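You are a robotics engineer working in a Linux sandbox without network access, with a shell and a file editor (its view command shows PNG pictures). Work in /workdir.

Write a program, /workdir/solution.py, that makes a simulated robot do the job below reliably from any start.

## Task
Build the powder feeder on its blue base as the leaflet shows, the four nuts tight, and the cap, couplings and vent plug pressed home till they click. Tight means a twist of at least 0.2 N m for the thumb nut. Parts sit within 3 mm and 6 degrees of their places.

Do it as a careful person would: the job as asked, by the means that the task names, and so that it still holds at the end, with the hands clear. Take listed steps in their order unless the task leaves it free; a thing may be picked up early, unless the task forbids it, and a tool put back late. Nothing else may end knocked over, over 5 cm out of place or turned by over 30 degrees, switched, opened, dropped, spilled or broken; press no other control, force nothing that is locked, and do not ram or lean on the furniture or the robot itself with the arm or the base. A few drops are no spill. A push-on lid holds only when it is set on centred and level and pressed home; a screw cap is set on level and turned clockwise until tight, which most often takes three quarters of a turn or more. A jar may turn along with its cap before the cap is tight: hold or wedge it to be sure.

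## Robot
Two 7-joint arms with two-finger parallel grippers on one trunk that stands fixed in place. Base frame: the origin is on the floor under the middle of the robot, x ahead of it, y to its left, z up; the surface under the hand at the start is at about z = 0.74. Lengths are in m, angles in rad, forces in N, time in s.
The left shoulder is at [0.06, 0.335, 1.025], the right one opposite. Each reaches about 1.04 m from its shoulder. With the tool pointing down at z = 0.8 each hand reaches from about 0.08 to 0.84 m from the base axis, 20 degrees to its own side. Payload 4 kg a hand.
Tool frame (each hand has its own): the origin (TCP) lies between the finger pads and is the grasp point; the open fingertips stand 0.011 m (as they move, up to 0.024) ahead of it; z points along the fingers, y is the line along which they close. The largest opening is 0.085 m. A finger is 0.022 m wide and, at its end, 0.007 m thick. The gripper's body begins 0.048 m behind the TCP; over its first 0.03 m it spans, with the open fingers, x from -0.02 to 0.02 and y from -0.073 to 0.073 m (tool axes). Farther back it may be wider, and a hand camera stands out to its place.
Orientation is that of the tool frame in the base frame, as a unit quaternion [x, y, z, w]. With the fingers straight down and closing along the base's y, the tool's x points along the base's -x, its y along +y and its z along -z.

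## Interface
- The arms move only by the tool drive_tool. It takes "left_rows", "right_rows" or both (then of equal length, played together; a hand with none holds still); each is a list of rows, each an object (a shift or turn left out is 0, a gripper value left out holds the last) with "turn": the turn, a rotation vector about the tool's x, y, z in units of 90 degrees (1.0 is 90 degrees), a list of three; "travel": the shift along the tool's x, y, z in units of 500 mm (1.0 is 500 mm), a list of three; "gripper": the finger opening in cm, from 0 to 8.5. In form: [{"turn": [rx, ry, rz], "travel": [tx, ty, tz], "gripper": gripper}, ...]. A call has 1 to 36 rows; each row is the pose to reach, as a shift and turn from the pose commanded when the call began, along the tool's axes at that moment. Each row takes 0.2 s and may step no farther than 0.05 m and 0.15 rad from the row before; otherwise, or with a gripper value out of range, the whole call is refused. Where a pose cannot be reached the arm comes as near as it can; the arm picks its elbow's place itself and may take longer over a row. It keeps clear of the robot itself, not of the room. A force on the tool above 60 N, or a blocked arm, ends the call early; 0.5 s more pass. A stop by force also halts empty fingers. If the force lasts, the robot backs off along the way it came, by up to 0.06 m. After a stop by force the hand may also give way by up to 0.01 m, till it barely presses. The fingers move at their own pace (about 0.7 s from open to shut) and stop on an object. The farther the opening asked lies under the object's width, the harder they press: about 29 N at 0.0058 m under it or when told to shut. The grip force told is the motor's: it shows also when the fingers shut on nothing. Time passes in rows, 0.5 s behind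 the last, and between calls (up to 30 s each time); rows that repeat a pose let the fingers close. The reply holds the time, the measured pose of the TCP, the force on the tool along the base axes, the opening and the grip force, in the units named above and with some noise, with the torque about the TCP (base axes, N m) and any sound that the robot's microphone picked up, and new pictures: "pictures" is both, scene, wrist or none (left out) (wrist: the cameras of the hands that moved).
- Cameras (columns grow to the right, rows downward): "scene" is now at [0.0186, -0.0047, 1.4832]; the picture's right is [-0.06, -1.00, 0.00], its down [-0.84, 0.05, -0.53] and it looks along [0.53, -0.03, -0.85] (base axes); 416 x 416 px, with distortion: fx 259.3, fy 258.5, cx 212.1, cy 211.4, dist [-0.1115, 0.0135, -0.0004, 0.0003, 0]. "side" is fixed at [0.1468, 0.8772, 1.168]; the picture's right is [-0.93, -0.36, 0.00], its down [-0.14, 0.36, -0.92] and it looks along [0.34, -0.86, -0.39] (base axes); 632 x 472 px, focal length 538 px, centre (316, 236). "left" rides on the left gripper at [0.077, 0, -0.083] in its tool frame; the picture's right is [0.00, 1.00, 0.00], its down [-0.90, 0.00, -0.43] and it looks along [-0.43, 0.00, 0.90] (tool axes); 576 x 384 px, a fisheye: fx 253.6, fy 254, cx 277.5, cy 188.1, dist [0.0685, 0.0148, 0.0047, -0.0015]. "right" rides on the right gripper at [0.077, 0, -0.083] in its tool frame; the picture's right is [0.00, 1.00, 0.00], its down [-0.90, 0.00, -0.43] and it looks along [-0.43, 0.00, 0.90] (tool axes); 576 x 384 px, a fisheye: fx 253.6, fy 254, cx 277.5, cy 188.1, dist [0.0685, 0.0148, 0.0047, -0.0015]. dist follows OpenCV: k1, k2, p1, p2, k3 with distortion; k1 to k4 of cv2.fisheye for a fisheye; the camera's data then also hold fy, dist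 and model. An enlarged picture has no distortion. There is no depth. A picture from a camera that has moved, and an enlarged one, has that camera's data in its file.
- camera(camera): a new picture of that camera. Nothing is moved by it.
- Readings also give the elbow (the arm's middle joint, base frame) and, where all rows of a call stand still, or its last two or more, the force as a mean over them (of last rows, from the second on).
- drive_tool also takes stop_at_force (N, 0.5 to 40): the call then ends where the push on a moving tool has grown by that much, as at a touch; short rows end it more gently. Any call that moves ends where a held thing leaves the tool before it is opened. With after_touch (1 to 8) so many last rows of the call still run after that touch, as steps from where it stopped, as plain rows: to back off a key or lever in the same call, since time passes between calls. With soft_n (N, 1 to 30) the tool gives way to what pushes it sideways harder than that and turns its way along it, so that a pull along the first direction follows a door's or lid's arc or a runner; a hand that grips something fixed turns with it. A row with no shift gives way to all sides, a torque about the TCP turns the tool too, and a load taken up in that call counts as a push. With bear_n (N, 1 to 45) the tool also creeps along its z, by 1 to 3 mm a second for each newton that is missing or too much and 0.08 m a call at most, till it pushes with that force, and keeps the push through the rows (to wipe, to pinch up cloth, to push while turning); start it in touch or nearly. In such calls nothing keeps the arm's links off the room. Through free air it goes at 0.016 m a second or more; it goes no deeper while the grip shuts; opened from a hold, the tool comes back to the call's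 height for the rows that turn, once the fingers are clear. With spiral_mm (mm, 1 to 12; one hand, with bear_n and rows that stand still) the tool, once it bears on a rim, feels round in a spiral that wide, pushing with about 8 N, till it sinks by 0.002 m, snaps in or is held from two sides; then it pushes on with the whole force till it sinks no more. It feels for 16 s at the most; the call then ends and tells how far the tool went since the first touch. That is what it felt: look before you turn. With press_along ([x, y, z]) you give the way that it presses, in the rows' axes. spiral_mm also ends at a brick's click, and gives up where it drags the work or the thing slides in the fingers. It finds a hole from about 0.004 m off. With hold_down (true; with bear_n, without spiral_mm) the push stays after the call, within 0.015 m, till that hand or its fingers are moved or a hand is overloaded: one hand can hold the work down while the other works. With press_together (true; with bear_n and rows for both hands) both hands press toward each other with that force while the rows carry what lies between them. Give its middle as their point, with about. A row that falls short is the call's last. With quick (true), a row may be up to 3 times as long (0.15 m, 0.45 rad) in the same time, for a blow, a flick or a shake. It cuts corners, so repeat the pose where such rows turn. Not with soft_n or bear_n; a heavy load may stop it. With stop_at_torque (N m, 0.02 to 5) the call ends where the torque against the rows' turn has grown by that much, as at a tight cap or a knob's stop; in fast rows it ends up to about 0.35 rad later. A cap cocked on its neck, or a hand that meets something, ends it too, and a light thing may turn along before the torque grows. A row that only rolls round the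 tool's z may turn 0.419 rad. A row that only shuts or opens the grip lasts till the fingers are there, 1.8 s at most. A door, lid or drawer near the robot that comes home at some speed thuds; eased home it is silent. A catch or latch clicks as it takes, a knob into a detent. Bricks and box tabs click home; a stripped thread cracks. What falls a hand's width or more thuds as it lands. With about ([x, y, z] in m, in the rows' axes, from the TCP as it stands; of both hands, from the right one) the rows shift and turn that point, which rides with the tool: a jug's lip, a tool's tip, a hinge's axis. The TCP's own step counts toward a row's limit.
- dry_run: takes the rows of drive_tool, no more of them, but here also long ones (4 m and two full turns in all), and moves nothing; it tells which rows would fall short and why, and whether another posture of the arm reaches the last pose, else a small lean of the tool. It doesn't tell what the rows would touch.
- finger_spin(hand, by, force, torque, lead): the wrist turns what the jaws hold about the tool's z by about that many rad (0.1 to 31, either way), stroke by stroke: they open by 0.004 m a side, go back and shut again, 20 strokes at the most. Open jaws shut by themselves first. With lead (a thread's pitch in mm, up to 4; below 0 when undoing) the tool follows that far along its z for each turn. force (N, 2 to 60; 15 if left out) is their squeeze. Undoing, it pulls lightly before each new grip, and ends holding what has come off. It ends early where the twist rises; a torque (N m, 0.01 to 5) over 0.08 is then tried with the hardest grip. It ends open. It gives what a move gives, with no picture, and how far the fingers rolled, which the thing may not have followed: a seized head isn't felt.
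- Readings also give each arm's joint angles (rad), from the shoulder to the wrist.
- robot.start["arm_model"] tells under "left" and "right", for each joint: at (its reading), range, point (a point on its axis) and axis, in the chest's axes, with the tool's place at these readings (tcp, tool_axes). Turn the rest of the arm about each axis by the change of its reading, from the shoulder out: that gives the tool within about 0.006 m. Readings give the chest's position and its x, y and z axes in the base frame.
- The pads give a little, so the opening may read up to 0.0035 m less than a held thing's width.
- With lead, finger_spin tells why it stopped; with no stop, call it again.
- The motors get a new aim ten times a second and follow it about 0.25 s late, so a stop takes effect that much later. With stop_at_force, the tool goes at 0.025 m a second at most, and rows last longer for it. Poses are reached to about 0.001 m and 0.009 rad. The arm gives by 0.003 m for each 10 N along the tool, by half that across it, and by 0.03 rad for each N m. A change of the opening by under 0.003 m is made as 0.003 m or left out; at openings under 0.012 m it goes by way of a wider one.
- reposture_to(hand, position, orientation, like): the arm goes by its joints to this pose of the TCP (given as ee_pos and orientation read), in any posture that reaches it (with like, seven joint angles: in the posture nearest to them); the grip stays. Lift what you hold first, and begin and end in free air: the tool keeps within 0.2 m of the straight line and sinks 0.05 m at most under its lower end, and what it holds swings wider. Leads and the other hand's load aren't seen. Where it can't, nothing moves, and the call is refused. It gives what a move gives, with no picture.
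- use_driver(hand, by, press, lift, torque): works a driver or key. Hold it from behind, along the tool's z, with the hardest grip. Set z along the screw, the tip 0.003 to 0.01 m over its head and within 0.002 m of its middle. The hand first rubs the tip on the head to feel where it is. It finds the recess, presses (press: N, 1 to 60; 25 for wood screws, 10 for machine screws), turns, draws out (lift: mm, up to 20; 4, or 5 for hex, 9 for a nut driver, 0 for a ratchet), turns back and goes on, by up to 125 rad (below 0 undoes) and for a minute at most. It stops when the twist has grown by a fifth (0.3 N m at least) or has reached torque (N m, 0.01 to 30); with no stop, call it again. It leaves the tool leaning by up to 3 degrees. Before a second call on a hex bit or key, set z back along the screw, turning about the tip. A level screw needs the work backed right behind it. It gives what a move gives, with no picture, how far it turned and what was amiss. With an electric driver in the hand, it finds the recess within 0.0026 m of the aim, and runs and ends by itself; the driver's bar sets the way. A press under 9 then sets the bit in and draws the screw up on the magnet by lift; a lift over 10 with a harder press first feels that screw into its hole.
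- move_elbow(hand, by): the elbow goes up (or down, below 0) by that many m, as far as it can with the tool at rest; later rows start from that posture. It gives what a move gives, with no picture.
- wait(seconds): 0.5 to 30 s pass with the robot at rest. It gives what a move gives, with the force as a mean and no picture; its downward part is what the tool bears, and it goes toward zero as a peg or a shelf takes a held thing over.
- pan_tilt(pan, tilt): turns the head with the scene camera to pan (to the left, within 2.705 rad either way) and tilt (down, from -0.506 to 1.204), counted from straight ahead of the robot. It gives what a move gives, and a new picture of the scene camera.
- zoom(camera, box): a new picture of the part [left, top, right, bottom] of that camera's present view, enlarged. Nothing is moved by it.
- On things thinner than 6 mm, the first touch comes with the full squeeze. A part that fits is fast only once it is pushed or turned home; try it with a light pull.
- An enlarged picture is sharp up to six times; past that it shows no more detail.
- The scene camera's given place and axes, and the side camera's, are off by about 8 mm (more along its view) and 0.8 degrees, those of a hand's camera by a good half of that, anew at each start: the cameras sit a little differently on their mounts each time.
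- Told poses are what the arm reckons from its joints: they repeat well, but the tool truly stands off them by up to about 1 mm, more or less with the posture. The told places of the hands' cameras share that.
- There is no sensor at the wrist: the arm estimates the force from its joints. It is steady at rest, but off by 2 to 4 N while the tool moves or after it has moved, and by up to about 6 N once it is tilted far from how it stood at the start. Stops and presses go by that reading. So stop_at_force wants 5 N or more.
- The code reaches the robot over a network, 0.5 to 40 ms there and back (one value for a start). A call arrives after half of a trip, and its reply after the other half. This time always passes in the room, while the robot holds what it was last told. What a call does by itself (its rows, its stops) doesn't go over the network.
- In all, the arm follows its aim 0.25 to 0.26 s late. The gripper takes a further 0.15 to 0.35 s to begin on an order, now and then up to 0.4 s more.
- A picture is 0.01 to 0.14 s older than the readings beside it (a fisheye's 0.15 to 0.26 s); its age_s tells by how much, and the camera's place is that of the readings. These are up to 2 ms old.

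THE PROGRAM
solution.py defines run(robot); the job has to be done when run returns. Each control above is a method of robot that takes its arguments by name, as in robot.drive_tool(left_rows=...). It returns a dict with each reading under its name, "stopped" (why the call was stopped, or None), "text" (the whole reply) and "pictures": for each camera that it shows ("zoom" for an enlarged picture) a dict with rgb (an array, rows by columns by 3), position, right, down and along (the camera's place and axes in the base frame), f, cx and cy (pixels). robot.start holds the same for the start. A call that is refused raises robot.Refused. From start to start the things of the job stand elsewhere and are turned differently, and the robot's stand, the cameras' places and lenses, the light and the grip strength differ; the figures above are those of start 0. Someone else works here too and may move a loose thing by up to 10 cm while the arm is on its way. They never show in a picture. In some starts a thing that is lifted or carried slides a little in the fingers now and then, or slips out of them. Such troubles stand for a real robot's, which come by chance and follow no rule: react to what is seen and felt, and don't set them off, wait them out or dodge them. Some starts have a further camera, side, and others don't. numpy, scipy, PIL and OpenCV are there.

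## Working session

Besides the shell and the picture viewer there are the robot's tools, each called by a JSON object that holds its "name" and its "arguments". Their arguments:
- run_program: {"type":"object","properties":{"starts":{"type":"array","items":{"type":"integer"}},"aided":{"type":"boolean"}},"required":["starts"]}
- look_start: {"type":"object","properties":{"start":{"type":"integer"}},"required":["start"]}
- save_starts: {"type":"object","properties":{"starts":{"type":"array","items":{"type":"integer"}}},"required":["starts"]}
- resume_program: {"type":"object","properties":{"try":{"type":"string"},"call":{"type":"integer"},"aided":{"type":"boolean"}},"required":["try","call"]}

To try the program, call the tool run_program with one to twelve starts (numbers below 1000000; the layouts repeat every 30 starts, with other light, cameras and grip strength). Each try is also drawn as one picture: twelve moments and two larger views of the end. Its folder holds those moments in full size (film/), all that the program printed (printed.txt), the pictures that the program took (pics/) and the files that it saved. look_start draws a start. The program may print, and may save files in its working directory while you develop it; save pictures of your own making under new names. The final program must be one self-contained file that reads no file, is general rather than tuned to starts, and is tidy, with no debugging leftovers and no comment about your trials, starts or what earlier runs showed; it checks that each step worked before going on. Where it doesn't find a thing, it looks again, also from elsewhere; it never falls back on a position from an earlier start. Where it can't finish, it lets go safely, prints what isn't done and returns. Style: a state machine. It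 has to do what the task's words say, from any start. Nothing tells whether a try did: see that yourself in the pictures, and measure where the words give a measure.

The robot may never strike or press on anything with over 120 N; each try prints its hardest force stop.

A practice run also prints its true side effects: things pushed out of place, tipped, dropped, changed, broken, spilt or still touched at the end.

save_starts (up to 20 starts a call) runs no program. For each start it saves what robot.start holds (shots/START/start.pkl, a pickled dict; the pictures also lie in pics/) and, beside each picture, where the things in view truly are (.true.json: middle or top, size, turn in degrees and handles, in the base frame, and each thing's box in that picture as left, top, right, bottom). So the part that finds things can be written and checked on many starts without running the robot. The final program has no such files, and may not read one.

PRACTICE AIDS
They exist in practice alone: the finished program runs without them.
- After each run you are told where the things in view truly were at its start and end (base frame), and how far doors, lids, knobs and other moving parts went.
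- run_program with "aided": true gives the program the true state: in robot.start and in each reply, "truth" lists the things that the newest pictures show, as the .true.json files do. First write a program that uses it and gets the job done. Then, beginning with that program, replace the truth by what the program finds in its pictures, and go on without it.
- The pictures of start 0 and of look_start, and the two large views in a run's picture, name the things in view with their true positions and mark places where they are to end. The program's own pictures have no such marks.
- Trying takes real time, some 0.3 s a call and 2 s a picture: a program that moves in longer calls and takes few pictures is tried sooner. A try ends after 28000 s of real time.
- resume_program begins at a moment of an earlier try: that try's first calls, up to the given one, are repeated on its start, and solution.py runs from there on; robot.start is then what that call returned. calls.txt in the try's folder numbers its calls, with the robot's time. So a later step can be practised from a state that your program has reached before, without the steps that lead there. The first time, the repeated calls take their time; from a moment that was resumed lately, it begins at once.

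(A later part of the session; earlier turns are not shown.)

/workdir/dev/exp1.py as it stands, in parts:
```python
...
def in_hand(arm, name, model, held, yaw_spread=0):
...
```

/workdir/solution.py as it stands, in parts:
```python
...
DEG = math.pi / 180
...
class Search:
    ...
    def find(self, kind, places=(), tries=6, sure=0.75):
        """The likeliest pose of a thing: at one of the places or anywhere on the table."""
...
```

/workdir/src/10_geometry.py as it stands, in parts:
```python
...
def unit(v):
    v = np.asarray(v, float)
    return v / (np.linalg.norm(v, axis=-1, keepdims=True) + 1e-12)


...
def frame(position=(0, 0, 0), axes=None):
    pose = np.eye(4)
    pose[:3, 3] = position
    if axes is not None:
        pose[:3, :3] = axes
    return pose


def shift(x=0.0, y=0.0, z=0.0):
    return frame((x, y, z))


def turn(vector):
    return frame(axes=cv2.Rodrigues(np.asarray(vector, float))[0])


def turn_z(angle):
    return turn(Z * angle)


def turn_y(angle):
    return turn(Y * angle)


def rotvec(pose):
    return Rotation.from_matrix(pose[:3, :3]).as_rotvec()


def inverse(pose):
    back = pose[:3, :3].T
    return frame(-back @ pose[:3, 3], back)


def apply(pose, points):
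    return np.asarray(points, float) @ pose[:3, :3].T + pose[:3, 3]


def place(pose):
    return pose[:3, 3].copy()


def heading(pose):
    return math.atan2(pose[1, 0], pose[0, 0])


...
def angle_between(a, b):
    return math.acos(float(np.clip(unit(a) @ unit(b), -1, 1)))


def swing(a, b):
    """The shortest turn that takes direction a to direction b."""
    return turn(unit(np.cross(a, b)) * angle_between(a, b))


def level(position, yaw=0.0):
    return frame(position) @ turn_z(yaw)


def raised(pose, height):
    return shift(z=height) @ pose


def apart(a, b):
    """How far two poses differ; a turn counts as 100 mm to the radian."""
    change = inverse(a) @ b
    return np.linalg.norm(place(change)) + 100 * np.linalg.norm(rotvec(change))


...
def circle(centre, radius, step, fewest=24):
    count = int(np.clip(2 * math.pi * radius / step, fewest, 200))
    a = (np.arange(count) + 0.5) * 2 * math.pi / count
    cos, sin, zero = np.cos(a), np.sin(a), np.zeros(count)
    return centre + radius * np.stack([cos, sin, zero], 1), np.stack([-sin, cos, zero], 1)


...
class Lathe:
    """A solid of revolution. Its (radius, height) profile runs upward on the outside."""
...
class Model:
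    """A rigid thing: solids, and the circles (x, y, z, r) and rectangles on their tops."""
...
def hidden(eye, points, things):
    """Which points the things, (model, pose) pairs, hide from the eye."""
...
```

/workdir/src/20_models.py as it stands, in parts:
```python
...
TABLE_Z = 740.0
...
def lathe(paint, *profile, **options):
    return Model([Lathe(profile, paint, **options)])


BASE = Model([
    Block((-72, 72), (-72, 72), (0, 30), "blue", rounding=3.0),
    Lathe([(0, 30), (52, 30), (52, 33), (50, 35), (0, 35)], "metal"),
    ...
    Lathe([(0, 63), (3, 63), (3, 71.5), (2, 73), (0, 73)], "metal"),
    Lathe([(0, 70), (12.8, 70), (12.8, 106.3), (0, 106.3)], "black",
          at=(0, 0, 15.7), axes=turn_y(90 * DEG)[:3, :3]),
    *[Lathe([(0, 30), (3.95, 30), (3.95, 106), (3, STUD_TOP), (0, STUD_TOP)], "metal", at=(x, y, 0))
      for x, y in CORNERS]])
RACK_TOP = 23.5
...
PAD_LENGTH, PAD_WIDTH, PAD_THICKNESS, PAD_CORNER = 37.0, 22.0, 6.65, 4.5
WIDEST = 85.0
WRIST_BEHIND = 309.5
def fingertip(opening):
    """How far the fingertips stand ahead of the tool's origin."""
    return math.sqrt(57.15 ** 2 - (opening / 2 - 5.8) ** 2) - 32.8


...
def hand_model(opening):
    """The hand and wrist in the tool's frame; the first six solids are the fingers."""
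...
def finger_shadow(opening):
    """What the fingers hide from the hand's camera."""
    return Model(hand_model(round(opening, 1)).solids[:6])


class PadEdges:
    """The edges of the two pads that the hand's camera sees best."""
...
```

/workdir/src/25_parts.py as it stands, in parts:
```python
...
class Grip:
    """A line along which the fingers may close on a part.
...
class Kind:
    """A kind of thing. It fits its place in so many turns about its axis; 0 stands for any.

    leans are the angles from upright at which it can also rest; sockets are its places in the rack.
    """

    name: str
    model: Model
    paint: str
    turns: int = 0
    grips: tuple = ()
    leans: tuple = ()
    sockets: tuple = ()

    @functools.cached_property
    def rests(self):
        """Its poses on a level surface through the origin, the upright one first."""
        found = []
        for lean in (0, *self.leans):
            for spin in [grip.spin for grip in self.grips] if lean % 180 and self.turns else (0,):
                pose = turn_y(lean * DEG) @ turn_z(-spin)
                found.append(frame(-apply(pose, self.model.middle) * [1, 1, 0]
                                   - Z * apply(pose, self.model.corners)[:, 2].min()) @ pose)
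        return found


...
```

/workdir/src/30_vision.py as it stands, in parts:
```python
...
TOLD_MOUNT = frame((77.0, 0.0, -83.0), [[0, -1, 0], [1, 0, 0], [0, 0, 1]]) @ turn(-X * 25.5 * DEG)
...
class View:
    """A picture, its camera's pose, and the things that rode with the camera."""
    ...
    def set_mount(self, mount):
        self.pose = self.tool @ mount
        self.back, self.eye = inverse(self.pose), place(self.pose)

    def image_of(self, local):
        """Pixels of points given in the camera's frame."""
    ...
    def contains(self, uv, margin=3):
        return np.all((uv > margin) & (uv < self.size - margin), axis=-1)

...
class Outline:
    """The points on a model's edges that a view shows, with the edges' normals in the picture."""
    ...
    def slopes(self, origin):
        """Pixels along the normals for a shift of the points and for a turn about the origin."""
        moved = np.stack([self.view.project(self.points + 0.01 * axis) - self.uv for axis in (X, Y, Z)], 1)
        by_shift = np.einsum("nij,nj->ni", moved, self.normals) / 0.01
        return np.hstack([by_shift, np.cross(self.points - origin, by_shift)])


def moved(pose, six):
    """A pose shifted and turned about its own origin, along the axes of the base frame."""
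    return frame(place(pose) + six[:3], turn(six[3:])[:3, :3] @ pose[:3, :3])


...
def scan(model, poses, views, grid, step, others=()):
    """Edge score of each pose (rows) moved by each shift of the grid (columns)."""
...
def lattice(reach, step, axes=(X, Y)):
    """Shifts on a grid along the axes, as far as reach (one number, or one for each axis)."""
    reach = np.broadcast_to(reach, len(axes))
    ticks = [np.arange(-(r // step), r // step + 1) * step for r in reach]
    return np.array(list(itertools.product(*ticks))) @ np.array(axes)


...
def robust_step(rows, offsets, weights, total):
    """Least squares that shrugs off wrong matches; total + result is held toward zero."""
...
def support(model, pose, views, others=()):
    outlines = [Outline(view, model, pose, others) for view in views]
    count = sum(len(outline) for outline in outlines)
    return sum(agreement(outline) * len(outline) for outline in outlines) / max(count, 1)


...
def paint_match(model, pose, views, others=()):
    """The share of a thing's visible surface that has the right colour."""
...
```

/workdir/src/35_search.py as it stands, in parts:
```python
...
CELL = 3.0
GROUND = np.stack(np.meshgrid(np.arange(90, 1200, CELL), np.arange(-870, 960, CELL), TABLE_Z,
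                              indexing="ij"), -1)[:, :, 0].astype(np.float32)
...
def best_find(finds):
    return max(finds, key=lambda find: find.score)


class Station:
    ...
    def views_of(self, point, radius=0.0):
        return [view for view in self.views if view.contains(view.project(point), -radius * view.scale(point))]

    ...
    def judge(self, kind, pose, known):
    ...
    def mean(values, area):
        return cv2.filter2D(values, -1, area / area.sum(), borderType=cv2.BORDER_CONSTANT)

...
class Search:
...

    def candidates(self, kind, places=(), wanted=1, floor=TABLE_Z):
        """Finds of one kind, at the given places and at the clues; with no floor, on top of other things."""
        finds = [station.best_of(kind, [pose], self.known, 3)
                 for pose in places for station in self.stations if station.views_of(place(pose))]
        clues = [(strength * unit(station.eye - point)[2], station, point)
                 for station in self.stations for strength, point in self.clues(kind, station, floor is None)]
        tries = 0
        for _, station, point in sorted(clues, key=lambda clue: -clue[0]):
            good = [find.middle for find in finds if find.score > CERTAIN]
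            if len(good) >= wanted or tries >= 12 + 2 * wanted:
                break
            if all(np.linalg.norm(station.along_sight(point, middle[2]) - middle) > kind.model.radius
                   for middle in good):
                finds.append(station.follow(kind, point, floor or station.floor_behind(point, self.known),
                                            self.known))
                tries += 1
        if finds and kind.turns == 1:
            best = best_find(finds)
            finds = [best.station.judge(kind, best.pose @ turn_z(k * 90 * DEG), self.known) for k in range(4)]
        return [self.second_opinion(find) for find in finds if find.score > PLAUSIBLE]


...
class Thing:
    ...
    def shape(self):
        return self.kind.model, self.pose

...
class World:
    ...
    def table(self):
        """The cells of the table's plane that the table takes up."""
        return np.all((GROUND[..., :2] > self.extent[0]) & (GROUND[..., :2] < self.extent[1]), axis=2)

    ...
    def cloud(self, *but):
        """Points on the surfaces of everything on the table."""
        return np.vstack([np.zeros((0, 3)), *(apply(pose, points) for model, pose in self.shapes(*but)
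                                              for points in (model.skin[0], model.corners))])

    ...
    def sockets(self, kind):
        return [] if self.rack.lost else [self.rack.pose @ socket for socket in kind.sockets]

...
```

View /tmp/m.png

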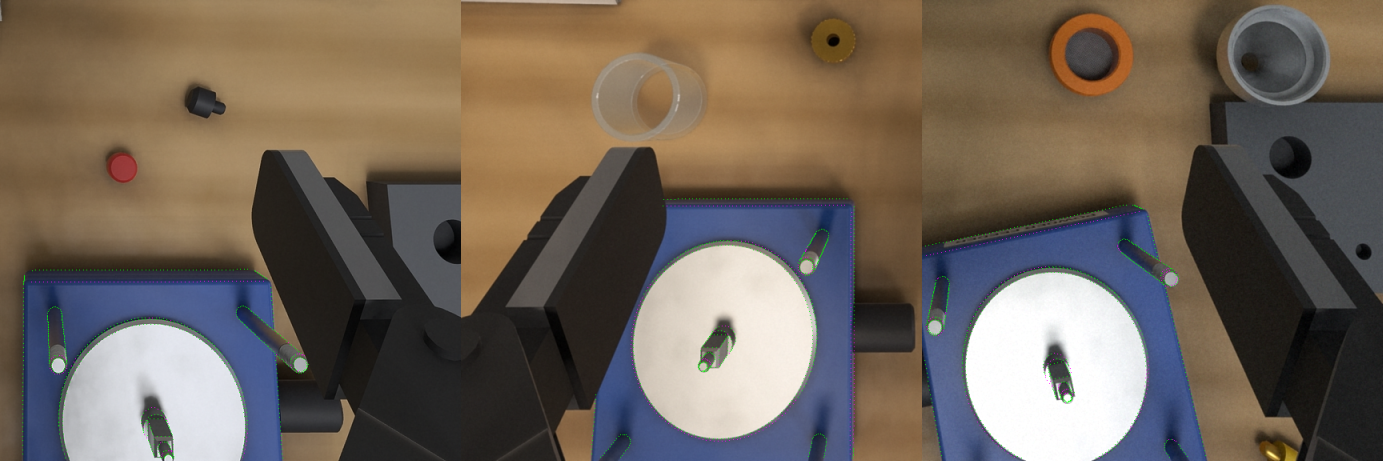

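```bash
cd /workdir; python - <<'EOF'
def sub(path, old, new, count=1):
    t=open(path).read()
    assert old in t, (path, old)
    open(path,'w').write(t.replace(old,new,count))
sub('src/20_models.py','''BASE = Model([
''','''CONNECTOR = lathe("black", (0, 70), (12.8, 70), (12.8, 106.3), (0, 106.3),
                  at=(0, 0, 15.7), axes=turn_y(90 * DEG)[:3, :3])
BASE = Model([
''')
sub('src/20_models.py','''    Lathe([(0, 70), (12.8, 70), (12.8, 106.3), (0, 106.3)], "black",
          at=(0, 0, 15.7), axes=turn_y(90 * DEG)[:3, :3]),
''','''    *CONNECTOR.solids,
''')
sub('src/35_search.py','''        if finds and kind.turns == 1:
            best = best_find(finds)
            finds = [best.station.judge(kind, best.pose @ turn_z(k * 90 * DEG), self.known) for k in range(4)]
''','''        if finds and kind.turns == 1:
            finds = [self.right_way_round(best_find(finds))]
''')
sub('src/35_search.py','''    def candidates(self''','''    def right_way_round(self, find):
        """The find in that quarter turn in which its marks are seen."""
        model = find.kind.model
        marks = CONNECTOR if model is BASE else model

        def evidence(pose):
            others = [(model, pose), *self.known]
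            seen = [station.views_of(place(pose), model.radius) for station in self.stations]
            return sum(support(marks, pose, views, others) * paint_match(marks, pose, views, others) for views in seen)

        pose = max((find.pose @ turn_z(k * 90 * DEG) for k in range(4)), key=evidence)
        return find.station.judge(find.kind, pose, self.known)

    def candidates(self''')
EOF
cat > src/40_arm.py <<'EOF'


# ---------------------------------------------------------------------------
# Arms
# ---------------------------------------------------------------------------

DOWN = frame(axes=np.diag([-1.0, 1.0, -1.0]))
UPPER_ARM, FOREARM = 420.8, 314.5
NEAREST, FARTHEST = 265.0, 731.0
ROW_SHIFT, ROW_TURN, ROWS_PER_CALL = 36.0, 0.13, 34
TOUCH = 10.0


def pointing_down(position, yaw=0.0, tilt=0.0):
    """A tool pose with the camera toward the yaw; a tilt above 0 lifts the camera's side."""
    return level(position, yaw + math.pi) @ DOWN @ turn_y(tilt)


def straightened(pose, share=1.0):
    """A tool pose with that share of its lean taken out."""
    lean = rotvec(swing(pose[:3, 2], -Z))
    return frame(place(pose), (turn(share * lean) @ pose)[:3, :3])


def between(start, end, step=ROW_SHIFT, extra_roll=0.0):
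    """Poses from start (left out) to end: the tool's axis swings the short way while it rolls."""
    lean = rotvec(swing(start[:3, 2], end[:3, 2]))
    roll = heading(inverse(turn(lean) @ frame(axes=start[:3, :3])) @ end) + extra_roll
    travel = place(end) - place(start)
    count = max(1, math.ceil(np.linalg.norm(travel) / step),
                math.ceil(math.hypot(np.linalg.norm(lean), roll) / ROW_TURN))
    return [frame(place(start) + t * travel, (turn(t * lean) @ start @ turn_z(t * roll))[:3, :3])
            for t in np.arange(1, count + 1) / count]


class Arm:
    """One arm with its hand and camera."""

    def __init__(self, robot, side):
        self.robot, self.side = robot, side
        self.outward = 1 if side == "left" else -1
        chest = frame(1000 * np.array(robot.start["chest position"]), np.array(robot.start["chest axes"]).T)
        self.shoulder = apply(chest, 1000 * np.array(robot.start["arm_model"][side]["point"][1]))
        self.parked = pointing_down((300, self.outward * 560, 1060), self.outward * 30 * DEG)
        self.mount, self.mount_support, self.wood = TOLD_MOUNT, 0.0, None
        self.load, self.clicked = None, False
        self.note(robot.start)
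        self.aim = self.pose
        self.lens = View(robot.start["pictures"][side])
        self.camera_offset = place(self.lens.tool) - place(self.pose)

    def note(self, reply):
        def reading(name):
            return np.array(reply[f"{self.side}_{name}"], float)

        self.pose = frame(1000 * reading("ee_pos"), Rotation.from_quat(reading("orientation")).as_matrix())
        self.opening = 1000 * float(reading("grip_width"))
        self.force, self.elbow = reading("wrist_force"), 1000 * reading("elbow")
        self.roll = self.outward * reading("joint angles")[6]
        self.clicked |= any(sound in str(reply.get("heard")) for sound in ("snap", "click"))
        self.stopped, self.still = reply["stopped"], False

    # What the arm can do

    def to_wrist(self, pose):
        return pose[..., :3, 3] - WRIST_BEHIND * pose[..., :3, 2] - self.shoulder

    def swivel(self):
        """How far the elbow is swung outward from its highest place."""
        ahead = unit(self.to_wrist(self.pose))
        left, upper = unit(np.cross(Z, ahead)), self.elbow - self.shoulder
        return math.atan2(self.outward * left @ upper, np.cross(ahead, left) @ upper)

    def wrist_joints(self, pose, swivel=15 * DEG):
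        """The forearm's twist, the wrist's bend and the hand's roll for tool poses."""
        axis, to_wrist = pose[..., :3, 2], self.to_wrist(pose)
        distance = np.linalg.norm(to_wrist, axis=-1, keepdims=True)
        ahead = to_wrist / distance
        along = np.clip((UPPER_ARM ** 2 - FOREARM ** 2 + distance ** 2) / (2 * distance), 0, UPPER_ARM)
        left = unit(np.cross(Z, ahead))
        up = math.cos(swivel) * np.cross(ahead, left) + math.sin(swivel) * self.outward * left
        forearm = unit(to_wrist - along * ahead - np.sqrt(UPPER_ARM ** 2 - along ** 2) * up)
        hinge = unit(np.cross(forearm, axis))
        return (np.arccos(np.clip(dot(hinge, np.cross(up, ahead)), -1, 1)),
                np.arccos(np.clip(dot(forearm, axis), -1, 1)),
                np.arctan2(-dot(hinge, pose[..., :3, 0]), -dot(hinge, pose[..., :3, 1])))

    def strain(self, pose):
        """0 for easy tool poses, rising to 1 where the arm's range ends."""
        to_wrist = self.to_wrist(pose)
        distance = np.linalg.norm(to_wrist, axis=-1)
        twist, bend, roll = self.wrist_joints(pose)
        return np.max([0 * distance, 1 + (distance - FARTHEST) / 70, 1 + (NEAREST - distance) / 120,
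                       (280 - np.linalg.norm(to_wrist[..., :2], axis=-1)) / 150,
                       (-self.outward * to_wrist[..., 1] - 480) / 200,
                       (twist - 1.2) / 0.9, (bend - 1.55) / 0.42, (0.85 - bend) / 0.5,
                       (np.abs(roll) - 1.6) / 1.1], axis=0)

    def effort(self, pose):
        """The cost of tool poses; infinite for those out of range."""
        strain = self.strain(pose)
        return np.where(strain <= 1, 4 * strain ** 3 + 0.03 * self.wrist_joints(pose)[2] ** 2, np.inf)

    def within_reach(self, pose):
        to_wrist = self.to_wrist(pose)
        distance = np.linalg.norm(to_wrist)
        return frame(to_wrist * (np.clip(distance, NEAREST, FARTHEST + 1) / distance - 1)) @ pose

    # Motion

    def miss(self, pose):
        return apart(self.pose, pose)

    def drive(self, path, opening=None, **options):
        """Runs along poses that lie one row apart. True unless a call was stopped."""
        while path:
            origin = self.pose
            if self.miss(self.aim) < 2.5:
                lag = inverse(self.pose) @ self.aim
                origin = self.pose @ frame(place(lag) / 2) @ turn(rotvec(lag) / 2)
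            rows = []
            for pose in path[:ROWS_PER_CALL]:
                change = inverse(origin) @ pose
                rotation = rotvec(change)
                if np.linalg.norm(rotation) > 2.9:
                    break
                rows.append({"travel": (place(change) / 500).tolist(), "turn": (rotation / (90 * DEG)).tolist()})
            if opening is not None:
                rows[0]["gripper"] = min(opening, WIDEST) / 10
            self.aim, path = path[len(rows) - 1], path[len(rows):]
            self.note(self.robot.drive_tool(**{f"{self.side}_rows": rows}, **options))
            if self.stopped or path and self.miss(self.aim) > 15:
                self.aim = self.pose
                return False
            if path:
                path = between(self.pose, path[0]) + path[1:]
        return True

    def move(self, pose, step=ROW_SHIFT, **options):
        return self.drive(between(self.pose, self.within_reach(pose), step), **options)

    def creep(self, pose):
        """Moves gently; False where the hand met something on the way."""
        return self.move(pose, 3.0, stop_at_force=TOUCH)

    def stay(self, rows, **options):
        self.note(self.robot.drive_tool(**{f"{self.side}_rows": rows}, **options))

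    def set_opening(self, opening):
        self.stay([{"gripper": min(opening, WIDEST) / 10}])

    def press(self, force, seconds=2.4, **options):
        """Bears straight down with a force."""
        self.stay([{"travel": [0, 0, 0]}] * round(seconds / 0.2), bear_n=force,
                  press_along=(-self.pose[2, :3]).tolist(), **options)
        self.aim = self.pose

    def spin(self, angle, **options):
        """Turns what the fingers hold, stroke by stroke; gives how far they rolled."""
        reply = self.robot.finger_spin(hand=self.side, by=float(angle), **options)
        self.note(reply)
        self.aim = self.pose
        return float(reply.get("fingers rolled", 0.0))

    def lift_elbow(self):
        self.note(self.robot.move_elbow(hand=self.side, by=0.3))
        self.aim = self.pose

    # Sight

    def look(self, point, radius, past_load=True):
        """A list with an enlarged picture of a ball around a point; empty if the camera does not face it."""
        if not self.still:
            self.note(self.robot.wait(seconds=0.5))
            self.still = True
        local = apply(inverse(self.pose @ self.mount), point)
        middle = self.lens.image_of(local)
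        if local[2] < 20 or not self.lens.contains(middle, -20):
            return []
        half = np.clip(self.lens.focal[0] * math.atan2(radius, np.linalg.norm(local)), 44, 150)
        middle = np.clip(middle, half, self.lens.size - half)
        box = np.concatenate([middle - half, middle + half]).round().astype(int).tolist()
        picture = dict(self.robot.zoom(camera=self.side, box=box)["pictures"]["zoom"])
        self.camera_offset += 0.3 * (place(View(picture).tool) - place(self.pose) - self.camera_offset)
        picture["position"] = np.array(picture["position"]) - self.camera_offset / 1000
        riders = [(finger_shadow(self.opening), np.eye(4)), *([self.load] if self.load and past_load else [])]
        return [View(picture, self.mount, riders, self.wood)]

    def calibrate(self):
        """Finds how the camera sits on the hand from pictures of the finger pads, and keeps the best fit."""
        shots = []
        for opening in (50, 28, WIDEST):
            self.set_opening(opening)
            view, = self.look(apply(self.pose, Z * (fingertip(opening) - 20)), opening / 2 + 22)
            view.riders = []
            view.set_mount(TOLD_MOUNT)
            shots.append((view, Model([PadEdges(self.opening)])))
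        view, pads = shots[0]
        grid = lattice(10, 1, (X, Y, Z))
        found = grid[scan(pads, [view.tool], [view], grid, 1.2).argmax()]
        mount = frame(-found @ view.tool[:3, :3]) @ TOLD_MOUNT
        spread, total = np.array([5, 5, 5, 0.015, 0.015, 0.015]), np.zeros(6)
        for reach in (2, 1.5, 1, 0.7, 0.5, 0.4, 0.3):
            rows, offsets, weights = [], [], []
            for view, pads in shots:
                view.set_mount(mount)
                outline = Outline(view, pads, view.tool)
                pixels = max(reach * outline.scale, 1.5)
                offset, weight = outline.offsets(pixels)
                axes = np.kron(np.eye(2), view.tool[:3, :3]) * spread
                rows.append(-outline.slopes(view.eye) @ axes / pixels)
                offsets.append(offset / pixels)
                weights.append(weight)
            change = robust_step(np.vstack(rows), np.concatenate(offsets), np.concatenate(weights), total)
            total += change
            mount = moved(mount, change * spread)
        fit = min(support(pads, view.tool, [view]) for view, pads in shots)
        if fit > self.mount_support:
            self.mount, self.mount_support = mount, fit
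EOF
cat > src/50_planner.py <<'EOF'


# ---------------------------------------------------------------------------
# Planning
# ---------------------------------------------------------------------------


class Setback(Exception):
    """A step did not go as it should."""


class Finish(enum.Enum):
    """What is done with a part once it is on its seat."""

    PARK = enum.auto()
    SET = enum.auto()
    CLICK = enum.auto()
    RUN_DOWN = enum.auto()
    SCREW = enum.auto()
    TIGHTEN = enum.auto()


STEEPEST = {Finish.PARK: 71 * DEG, Finish.SET: 46 * DEG, Finish.CLICK: 36 * DEG}
TILTS = np.array([0, 10, -10, 18, -18, 25, -25, 30, -30, 37, -37, 45, -45, 55, 65]) * DEG
BITE, SKIM, SOCKET_DROP = 8.0, 1.5, 4.0
HOVER, BERTH, IN_VIEW = 14.0, 14.0, 25.0
HOP_COST = 3.0


@dataclass(frozen=True, eq=False)
class Seat:
    """A place for a part, on a receiver or else on the table.

    The part sinks into it by entry, rests on the spot as rest tells, and is let go drop above it.
    """

    receiver: Thing
    spot: np.ndarray
    entry: float
    finish: Finish
    rest: np.ndarray = field(default_factory=frame)
    drop: float = 0.0

    @property
    def pose(self):
        return (self.spot if self.receiver is None else self.receiver.pose @ self.spot) @ self.rest

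    @property
    def goal(self):
        return raised(self.pose, self.drop)

    @property
    def mouth(self):
        return place(self.goal) + self.entry * Z

    def spun(self, angle):
        return replace(self, spot=self.spot @ turn_z(angle))


@dataclass(frozen=True, eq=False)
class Hold:
    """A part at the pose start between the fingers; held is its pose in the tool's frame."""

    width: float
    start: np.ndarray
    held: np.ndarray
    cost: float = 0.0


@dataclass(frozen=True, eq=False)
class Hop:
    """One arm's taking of a thing and putting it on a seat."""

    cost: float
    arm: Arm = None
    thing: Thing = None
    hold: Hold = None
    seat: Seat = None


def cheapest(hops):
    return min(hops, key=lambda hop: hop.cost, default=Hop(math.inf))


def grip_lines(kind, pose):
    """Each grip, the part's pose to go with it, its line's pose, and how far its two touches lie aside."""
    for grip in kind.grips:
        spun = pose @ turn_z(grip.spin)
        yield grip, pose if kind.turns else spun, spun @ shift(0, grip.offset, grip.height), 0.0
    if abs(pose[2, 2]) > 0.7:
        return
    points = apply(pose, kind.model.corners)
    for yaw in np.arange(0, 180, 15) * DEG:
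        local = apply(turn_z(-yaw), points)
        near, far = (local[side * local[:, 1] > (side * local[:, 1]).max() - 0.5].mean(0) for side in (-1, 1))
        width, aside = local[:, 1].max() - local[:, 1].min(), np.linalg.norm((far - near)[::2])
        for offset in (0, -4, 4, -8, 8) if width < WIDEST - 10 and aside < 0.4 * width else ():
            line = turn_z(yaw) @ frame((near + far) / 2 + offset * X)
            yield Grip(width, 0, 0, rough=True), pose, line, aside / 2 + abs(offset)


def holds(kind, pose, seat):
    """The ways to hold a part that keep the fingertips clear where it is and on the seat."""
    for grip, start, line, aside in grip_lines(kind, pose):
        closing, up_there = line[:3, 1], start[:3, :3] @ seat.rest[2, :3]
        if max(abs(closing[2]), abs(closing @ up_there)) > 0.15:
            continue
        if grip.rough and (seat.receiver or up_there[2] < 0.95):
            continue
        points, tip = apply(start, kind.model.corners), fingertip(grip.width)
        floors = [(up, place(start) @ up + grip.floor - drop if start[:3, 2] @ up > 0.9
                   else (points @ up).min() + SKIM) for up, drop in ((up_there, seat.drop), (Z, 0.0))]
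        for side, tilt in itertools.product((-90 * DEG, 90 * DEG), TILTS):
            tool = pointing_down(place(line), math.atan2(closing[1], closing[0]) + side, tilt) @ shift(z=BITE - tip)
            for up, floor in floors:
                lowest = (apply(tool, [(-PAD_WIDTH / 2, 0, tip), (PAD_WIDTH / 2, 0, tip)]) @ up).min()
                tool = frame(up * max(floor - lowest, 0)) @ tool
            x, _, z = apply(inverse(tool), place(line))
            bite = min(tip - z, PAD_WIDTH / 2 - abs(x) - aside)
            if bite > -1 and tool[:3, 2] @ up_there < 0:
                cost = (max(3 - bite, 0) / 2.5) ** 2 + 0.5 * tilt ** 2 + 2 * grip.rough
                yield Hold(grip.width, start, inverse(tool) @ start, cost)


def gap_to(model, pose, points):
    """How near a shape comes to points, as far as it matters."""
    local = apply(inverse(pose), points)
    near = np.all((local > model.low - IN_VIEW) & (local < model.high + IN_VIEW), axis=1)
    return model.distance(local[near]).min(initial=IN_VIEW)


class Planner:
    """Plans grips and ways among the things on the table, but for the one at hand."""

    def __init__(self, world, arms, shunned, thing=None):
        self.world, self.arms, self.shunned, self.thing = world, arms, shunned, thing
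        self.shapes, self.cloud = world.shapes(thing), world.cloud(thing)
        self.costs = {}

    # Room

    def room_at_work(self, tool, opening):
        """The room around a hand whose fingertips skim what they work on."""
        hand = hand_model(round(opening))
        corners = apply(tool, hand.corners)
        beside = self.cloud[self.cloud[:, 2] > corners[:, 2].min() - 0.5]
        return min(gap_to(hand, tool, beside), corners[hand.corners[:, 2] < -40, 2].min() - TABLE_Z - 2,
                   self.world.extent[1][0] - corners[:, 0].max())

    def room_on_way(self, arm, tool, opening):
        """The room around a hand and its load."""
        room = IN_VIEW
        for model, pose in [(hand_model(round(opening)), np.eye(4)), *([arm.load] if arm.load else [])]:
            corners = apply(tool @ pose, model.corners)
            near = self.cloud[self.cloud[:, 2] > corners[:, 2].min() - IN_VIEW]
            room = min(room, gap_to(model, tool @ pose, near), corners[:, 2].min() - TABLE_Z,
                       self.world.extent[1][0] - corners[:, 0].max() + BERTH)
        return room

    def opening_for(self, tool, width):
        """The opening that shares the room between the part and its neighbours."""
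        return width + 2 * max((2, 3.5, 5, 7), key=lambda gap: min(gap, self.room_at_work(tool, width + 2 * gap)))

    def share_hidden(self, arm, tool, point, but=None):
        """How much of a point's surroundings other things hide from the camera."""
        shapes = [shape for shape in self.shapes if but is None or shape[1] is not but.pose]
        return hidden(place(tool @ arm.mount), circle(point + 2 * Z, 12, 10, fewest=8)[0], shapes).mean()

    def hindrance(self, arm, tool, width, point, but=None):
        """The cost of working at a pose: for lack of room or sight, and for earlier failures."""
        key = (arm.side, round(width), *np.round(tool[:3, 3]), *np.round(20 * tool[:3, :3]).ravel())
        if key not in self.costs:
            room = self.room_at_work(tool, width + 4)
            self.costs[key] = math.inf if room < 0.8 else (
                (max(12 - room, 0) / 6) ** 2 + 2 * self.share_hidden(arm, raised(tool, 25), point, but)
                + sum(1.5 for other, pose in self.shunned if other is arm and apart(pose, tool) < 50))
        return self.costs[key]

    # Hops

    def hop(self, pose, seat, bound=math.inf, in_hand=None):
        """The cheapest hop of the thing from a pose, or from the hand, to a seat."""
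        kind, best = self.thing.kind, Hop(bound)
        arms, options = ([in_hand.arm], [in_hand.hold]) if in_hand else (self.arms, list(holds(kind, pose, seat)))
        if not options:
            return Hop(math.inf)
        turns = kind.turns if seat.receiver and kind.turns else 24
        seats = [seat.spun(2 * math.pi * k / turns) for k in range(turns)]
        grasps = np.array([inverse(hold.held) for hold in options])
        takes = np.array([hold.start for hold in options]) @ grasps
        puts = np.array([seat.goal for seat in seats]) @ grasps[:, None]
        tilt = np.arccos(np.clip(-puts[..., 2, 2], -1, 1))
        tilt_cost = np.where(tilt < STEEPEST.get(seat.finish, 6 * DEG) + 5 * DEG * bool(in_hand),
                             (0.8 if seat.finish is Finish.PARK else 2.5) * tilt ** 2, np.inf)
        costs = np.array([tilt_cost + arm.effort(puts) + 0.1 * (arm.miss(arm.parked) < 20)
                          + (0 if in_hand else arm.effort(takes) + [hold.cost for hold in options])[..., None]
                          if not in_hand else tilt_cost + arm.effort(puts) for arm in arms])
        middle = apply(pose, kind.model.middle)
        for a, h, s in zip(*np.unravel_index(np.argsort(costs, axis=None), costs.shape)):
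            cost, width = costs[a, h, s], options[h].width
            if cost >= best.cost:
                break
            cost += 0 if in_hand else self.hindrance(arms[a], takes[h], width, middle)
            if cost < best.cost:
                cost += self.hindrance(arms[a], puts[h, s], width, seats[s].mouth, seat.receiver)
            if cost < best.cost:
                best = Hop(cost, arms[a], self.thing, options[h], seats[s])
        return best if best.arm else Hop(math.inf)

    @functools.cached_property
    def free_spots(self):
        """Places on the table with room for the thing, where both arms reach well."""
        free = self.world.table
        cells = np.round((self.cloud[:, :2] - GROUND[0, 0, :2]) / CELL).astype(int)
        free[tuple(np.clip(cells, 0, np.array(free.shape) - 1).T)] = False
        spare = CELL * ndimage.distance_transform_edt(free) - self.thing.kind.model.radius
        inland = CELL * ndimage.distance_transform_edt(self.world.table)
        worth = (2 * np.minimum(spare, 55) + np.minimum(inland, 130)
                 - np.linalg.norm((GROUND[..., :2] - (440, 0)) * (0.7, 0.5), axis=2))
        worth[spare < 12] = -np.inf
        spots = []
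        while len(spots) < 7 and worth.max() > -np.inf:
            spots.append(GROUND[np.unravel_index(worth.argmax(), worth.shape)].astype(float))
            worth[np.linalg.norm(GROUND - spots[-1], axis=2) < 90] = -np.inf
        return spots

    def stopovers(self, pose):
        """Seats on which the thing can wait for a new grip; none on which it rests less well."""
        kind, rack = self.thing.kind, self.world.rack
        taken = [thing.middle for thing in self.world.things if thing.loose and thing is not self.thing]
        seats = [Seat(rack, socket, RACK_TOP - socket[2, 3] - SOCKET_DROP, Finish.PARK, drop=SOCKET_DROP)
                 for socket, spot in zip(kind.sockets, self.world.sockets(kind))
                 if all(np.linalg.norm((middle - place(spot))[:2]) > 25 for middle in taken)]
        rests = [rest for rest in kind.rests[kind.tippy:] if rest[2, 2] > max(pose[2, 2], -0.5) - 0.4]
        return seats + [Seat(None, level(spot), 3.0, Finish.PARK, rest) for rest in rests for spot in self.free_spots]

    def way(self, pose, seat, hops, bound=math.inf, in_hand=None):
        """The first hop of the cheapest way to a seat, with the cost of the whole way."""
        best = self.hop(pose, seat, bound, in_hand)
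        for stopover in self.stopovers(pose) if hops > 1 else ():
            left = min(best.cost, bound) - HOP_COST
            first = self.hop(pose, stopover, left, in_hand) if left > 0 else Hop(math.inf)
            if first.arm:
                rest = self.way(first.seat.pose, seat, hops - 1, left - first.cost)
                best = cheapest([best, replace(first, cost=first.cost + HOP_COST + rest.cost)])
        return best

    def aside(self, in_hand=None):
        """The cheapest hop that takes the thing to any stopover."""
        best = Hop(math.inf)
        for stopover in self.stopovers(self.thing.pose):
            best = cheapest([best, self.hop(self.thing.pose, stopover, best.cost, in_hand)])
        return best

    # Ways through the air

    def viewpoint(self, arm, tool, point, opening, but=None):
        """A pose from which the camera sees a point from another side than from the tool's pose."""
        sight, options = point - place(tool @ arm.mount), []
        for share, spin, distance in itertools.product((0, 0.5, 1), np.arange(-150, 181, 30) * DEG,
                                                       (165, 195, 230, 280, 340)):
            axes = frame(axes=(turn_z(spin) @ straightened(tool, share))[:3, :3])
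            pose = frame(point - apply(axes, place(arm.mount) + distance * Z)) @ axes
            parallax = angle_between(axes[:3, 2], sight)
            options.append((0.4 * share + 0.6 * abs(spin) + distance / 120 + max(0.5 - parallax, 0) * 10, pose))
        poses = np.array([pose for _, pose in options])
        costs = np.array([cost for cost, _ in options]) + 0.5 * arm.effort(poses)
        best, least = None, math.inf
        for cost, pose in sorted(zip(costs, poses), key=lambda option: option[0]):
            if cost < least and self.room_on_way(arm, pose, opening) > BERTH + 2:
                cost += 3 * self.share_hidden(arm, pose, point, but)
                if cost < least:
                    best, least = pose, cost
        if best is None:
            raise Setback("there is no place to look from")
        return best

    def route(self, arm, goal, opening):
        """The lowest free way to a pose: up, across and down."""
        start, goal = arm.pose, arm.within_reach(goal)
        needs = [min(BERTH, self.room_on_way(arm, end, opening) - 2.5) for end in (start, goal)]
        for height, share in itertools.product((0, 25, 55, 90, 130, 180, 240, 310), (0, 1)):
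            z = height + min(start[2, 3], goal[2, 3])
            ends = [raised(end, max(z - end[2, 3], 0)) for end in (start, goal)]
            up, down = (self.leg(arm, a, b) for a, b in ((start, ends[0]), (ends[1], goal)))
            across = self.crossing(arm, ends[0], ends[1], share)
            if arm.strain(np.array(across)).max() < max(1.1, arm.strain(np.array(ends)).max() + 0.1) and all(
                    self.room_on_way(arm, pose, opening) >= need
                    for poses, need in ((across[:-1], BERTH), (up, needs[0]), (across[-1:] + down, needs[1]))
                    for pose in poses):
                path = up + up[-1:] + across + across[-1:] * bool(down) + down
                return [pose for a, b in zip([start, *path], path) for pose in between(a, b, ROW_SHIFT + 8)]
        raise Setback("there is no free way for the hand")

    @staticmethod
    def leg(arm, start, end):
        return [arm.within_reach(pose) for pose in between(start, end)] if apart(start, end) > 1 else []

    @staticmethod
    def crossing(arm, start, end, share):
        """A way that keeps the hand's roll within its range, with that share of the lean taken out."""
        a, b = straightened(start, share), straightened(end, share)
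        paths = [between(start, a)[:-1] + between(a, b, extra_roll=extra)[:-1] + between(b, end)
                 for extra in (0, -2 * math.pi, 2 * math.pi)]

        def overrun(path):
            rolls = arm.wrist_joints(np.array([arm.pose, *path]))[2]
            return abs(np.unwrap([arm.roll, *rolls])[-1] - rolls[-1])

        return [arm.within_reach(pose) for pose in min(paths, key=overrun)]
EOF
python - <<'EOF'
def sub(path, old, new, count=1):
    t=open(path).read()
    assert old in t, (path, old)
    open(path,'w').write(t.replace(old,new,count))
sub('/workdir/src/25_parts.py','''    sockets: tuple = ()

''','''    sockets: tuple = ()

    @property
    def tippy(self):
        """Whether it needs a socket to stand safely."""
        return bool(self.sockets)

''')
sub('/workdir/src/50_planner.py','''        costs = np.array([tilt_cost + arm.effort(puts) + 0.1 * (arm.miss(arm.parked) < 20)
                          + (0 if in_hand else arm.effort(takes) + [hold.cost for hold in options])[..., None]
                          if not in_hand else tilt_cost + arm.effort(puts) for arm in arms])
''','''        costs = np.array([tilt_cost + arm.effort(puts) + 0.1 * (arm.miss(arm.parked) < 20) for arm in arms])
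        if not in_hand:
            costs += np.array([arm.effort(takes) + [hold.cost for hold in options] for arm in arms])[..., None]
''')
EOF
(OMP_NUM_THREADS=1 python dev/t_detect.py 15 7 8 9 12 21 25 > /tmp/a.txt 2>&1 &
OMP_NUM_THREADS=1 python dev/t_detect.py 15 2 3 4 > /tmp/b.txt 2>&1; wait); cat /tmp/a.txt /tmp/b.txt
```

```text
missing ['sight tube']
== 7 [ 255. -648.] [948. 648.] (array([687., 315.]), -1.5) 37.3s 83 73 91 90 73 66 69 80 75 57 86 79 85 79 71 91 85 80 78 85 75
    sight tube       0.57 [722.45 491.68 808.03] lean 90 yaw 178 err 218.9 0
missing ['yellow coupling']
== 8 [ 351. -696.] [1002.  597.] (array([828., 216.]), 3.0) 44.2s 81 62 84 81 79 66 71 66 73 73 69 73 83 72 63 82 77 77 62 80 59
    yellow coupling  0.63 [ 541.73 -319.53  762.97] lean 90 yaw -106 err 0.0 0
== 9 [ 201. -546.] [900. 747.] (array([648., 354.]), -9.0) 37.1s 89 74 72 85 77 67 62 66 70 73 78 81 84 77 66 86 84 80 78 85 73
    nut              0.78 [ 320.17 -345.41  747.5 ] lean 0 yaw -0 err 4.0 0
missing ['rack', 'stirrer', 'nut']
== 12 [ 204. -498.] [900. 747.] (array([ 453., -195.]), 0.0) 69.2s 75 79 81 70 66 65 40 77 75 66 84 41 69 71 48 46 41 51 87 78
    rack NONE
    funnel           0.40 [673.48 541.42 761.61] lean 67 yaw 0 err 593.8 0
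    glide ring       0.77 [716.51 495.79 761.99] lean 90 yaw -83 err 297.5 0
    white shoe       0.66 [701.14 500.28 749.61] lean 85 yaw -169 err 414.9 -62
    stirrer          0.41 [702.07 479.87 772.17] lean 99 yaw -169 err 749.3 0
    nut              0.48 [687.94 364.8  753.78] lean 90 yaw -2 err 226.0 0
    nut              0.46 [669.78  81.51 753.78] lean 90 yaw -22 err 157.5 0
    nut              0.41 [650.46 583.9  753.78] lean 90 yaw -167 err 411.1 0
    nut              0.51 [668.15 529.64 792.5 ] lean 90 yaw 179 err 364.0 0
missing ['sieve']
== 21 [ 402. -648.] [1002.  648.] (array([870., 195.]), -4.5) 39.0s 88 74 72 86 73 60 53 70 83 90 77 86 79 69 83 80 76 53 70 81
    sieve NONE
    funnel           0.53 [ 700.13 -422.9   761.61] lean 67 yaw -87 err 0.9 0
    nut              0.53 [ 528.11 -339.77  747.5 ] lean 0 yaw 0 err 0.8 0
== 25 [ 303. -498.] [999. 744.] (array([723., 414.]), 0.0) 36.1s 93 75 77 89 75 58 65 64 68 81 72 75 76 55 76 88 87 81 79 83 75
    green coupling   0.55 [439.47 132.77 747.97] lean 90 yaw 143 err 0.0 0
== 2 [ 303. -549.] [999. 741.] (array([744., 399.]), 6.0) 22.4s 86 83 83 94 80 69 69 70 69 82 82 75 84 68 75 87 84 80 78 74 77
missing ['vent plug']
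== 3 [ 351. -696.] [999. 597.] (array([780., 240.]), -1.5) 40.7s 93 69 87 88 74 77 68 73 70 83 93 69 82 69 66 82 80 80 47 62 68
    nut              0.47 [ 395.23 -277.52  747.5 ] lean 0 yaw 0 err 142.4 0
    vent plug        0.68 [ 395.09 -280.55  758.87] lean 90 yaw 160 err 0.0 0
== 4 [ 351. -495.] [1002.  744.] (array([801., 357.]), 0.0) 38.8s 91 76 75 86 73 55 73 72 71 83 53 70 79 82 71 81 81 80 77 76 71
    white shoe       0.53 [537.19 -78.57 767.21] lean 0 yaw 109 err 2.6 -0
    black shoe       0.70 [577.66 -44.58 752.6 ] lean 85 yaw 9 err 1.5 -1
```

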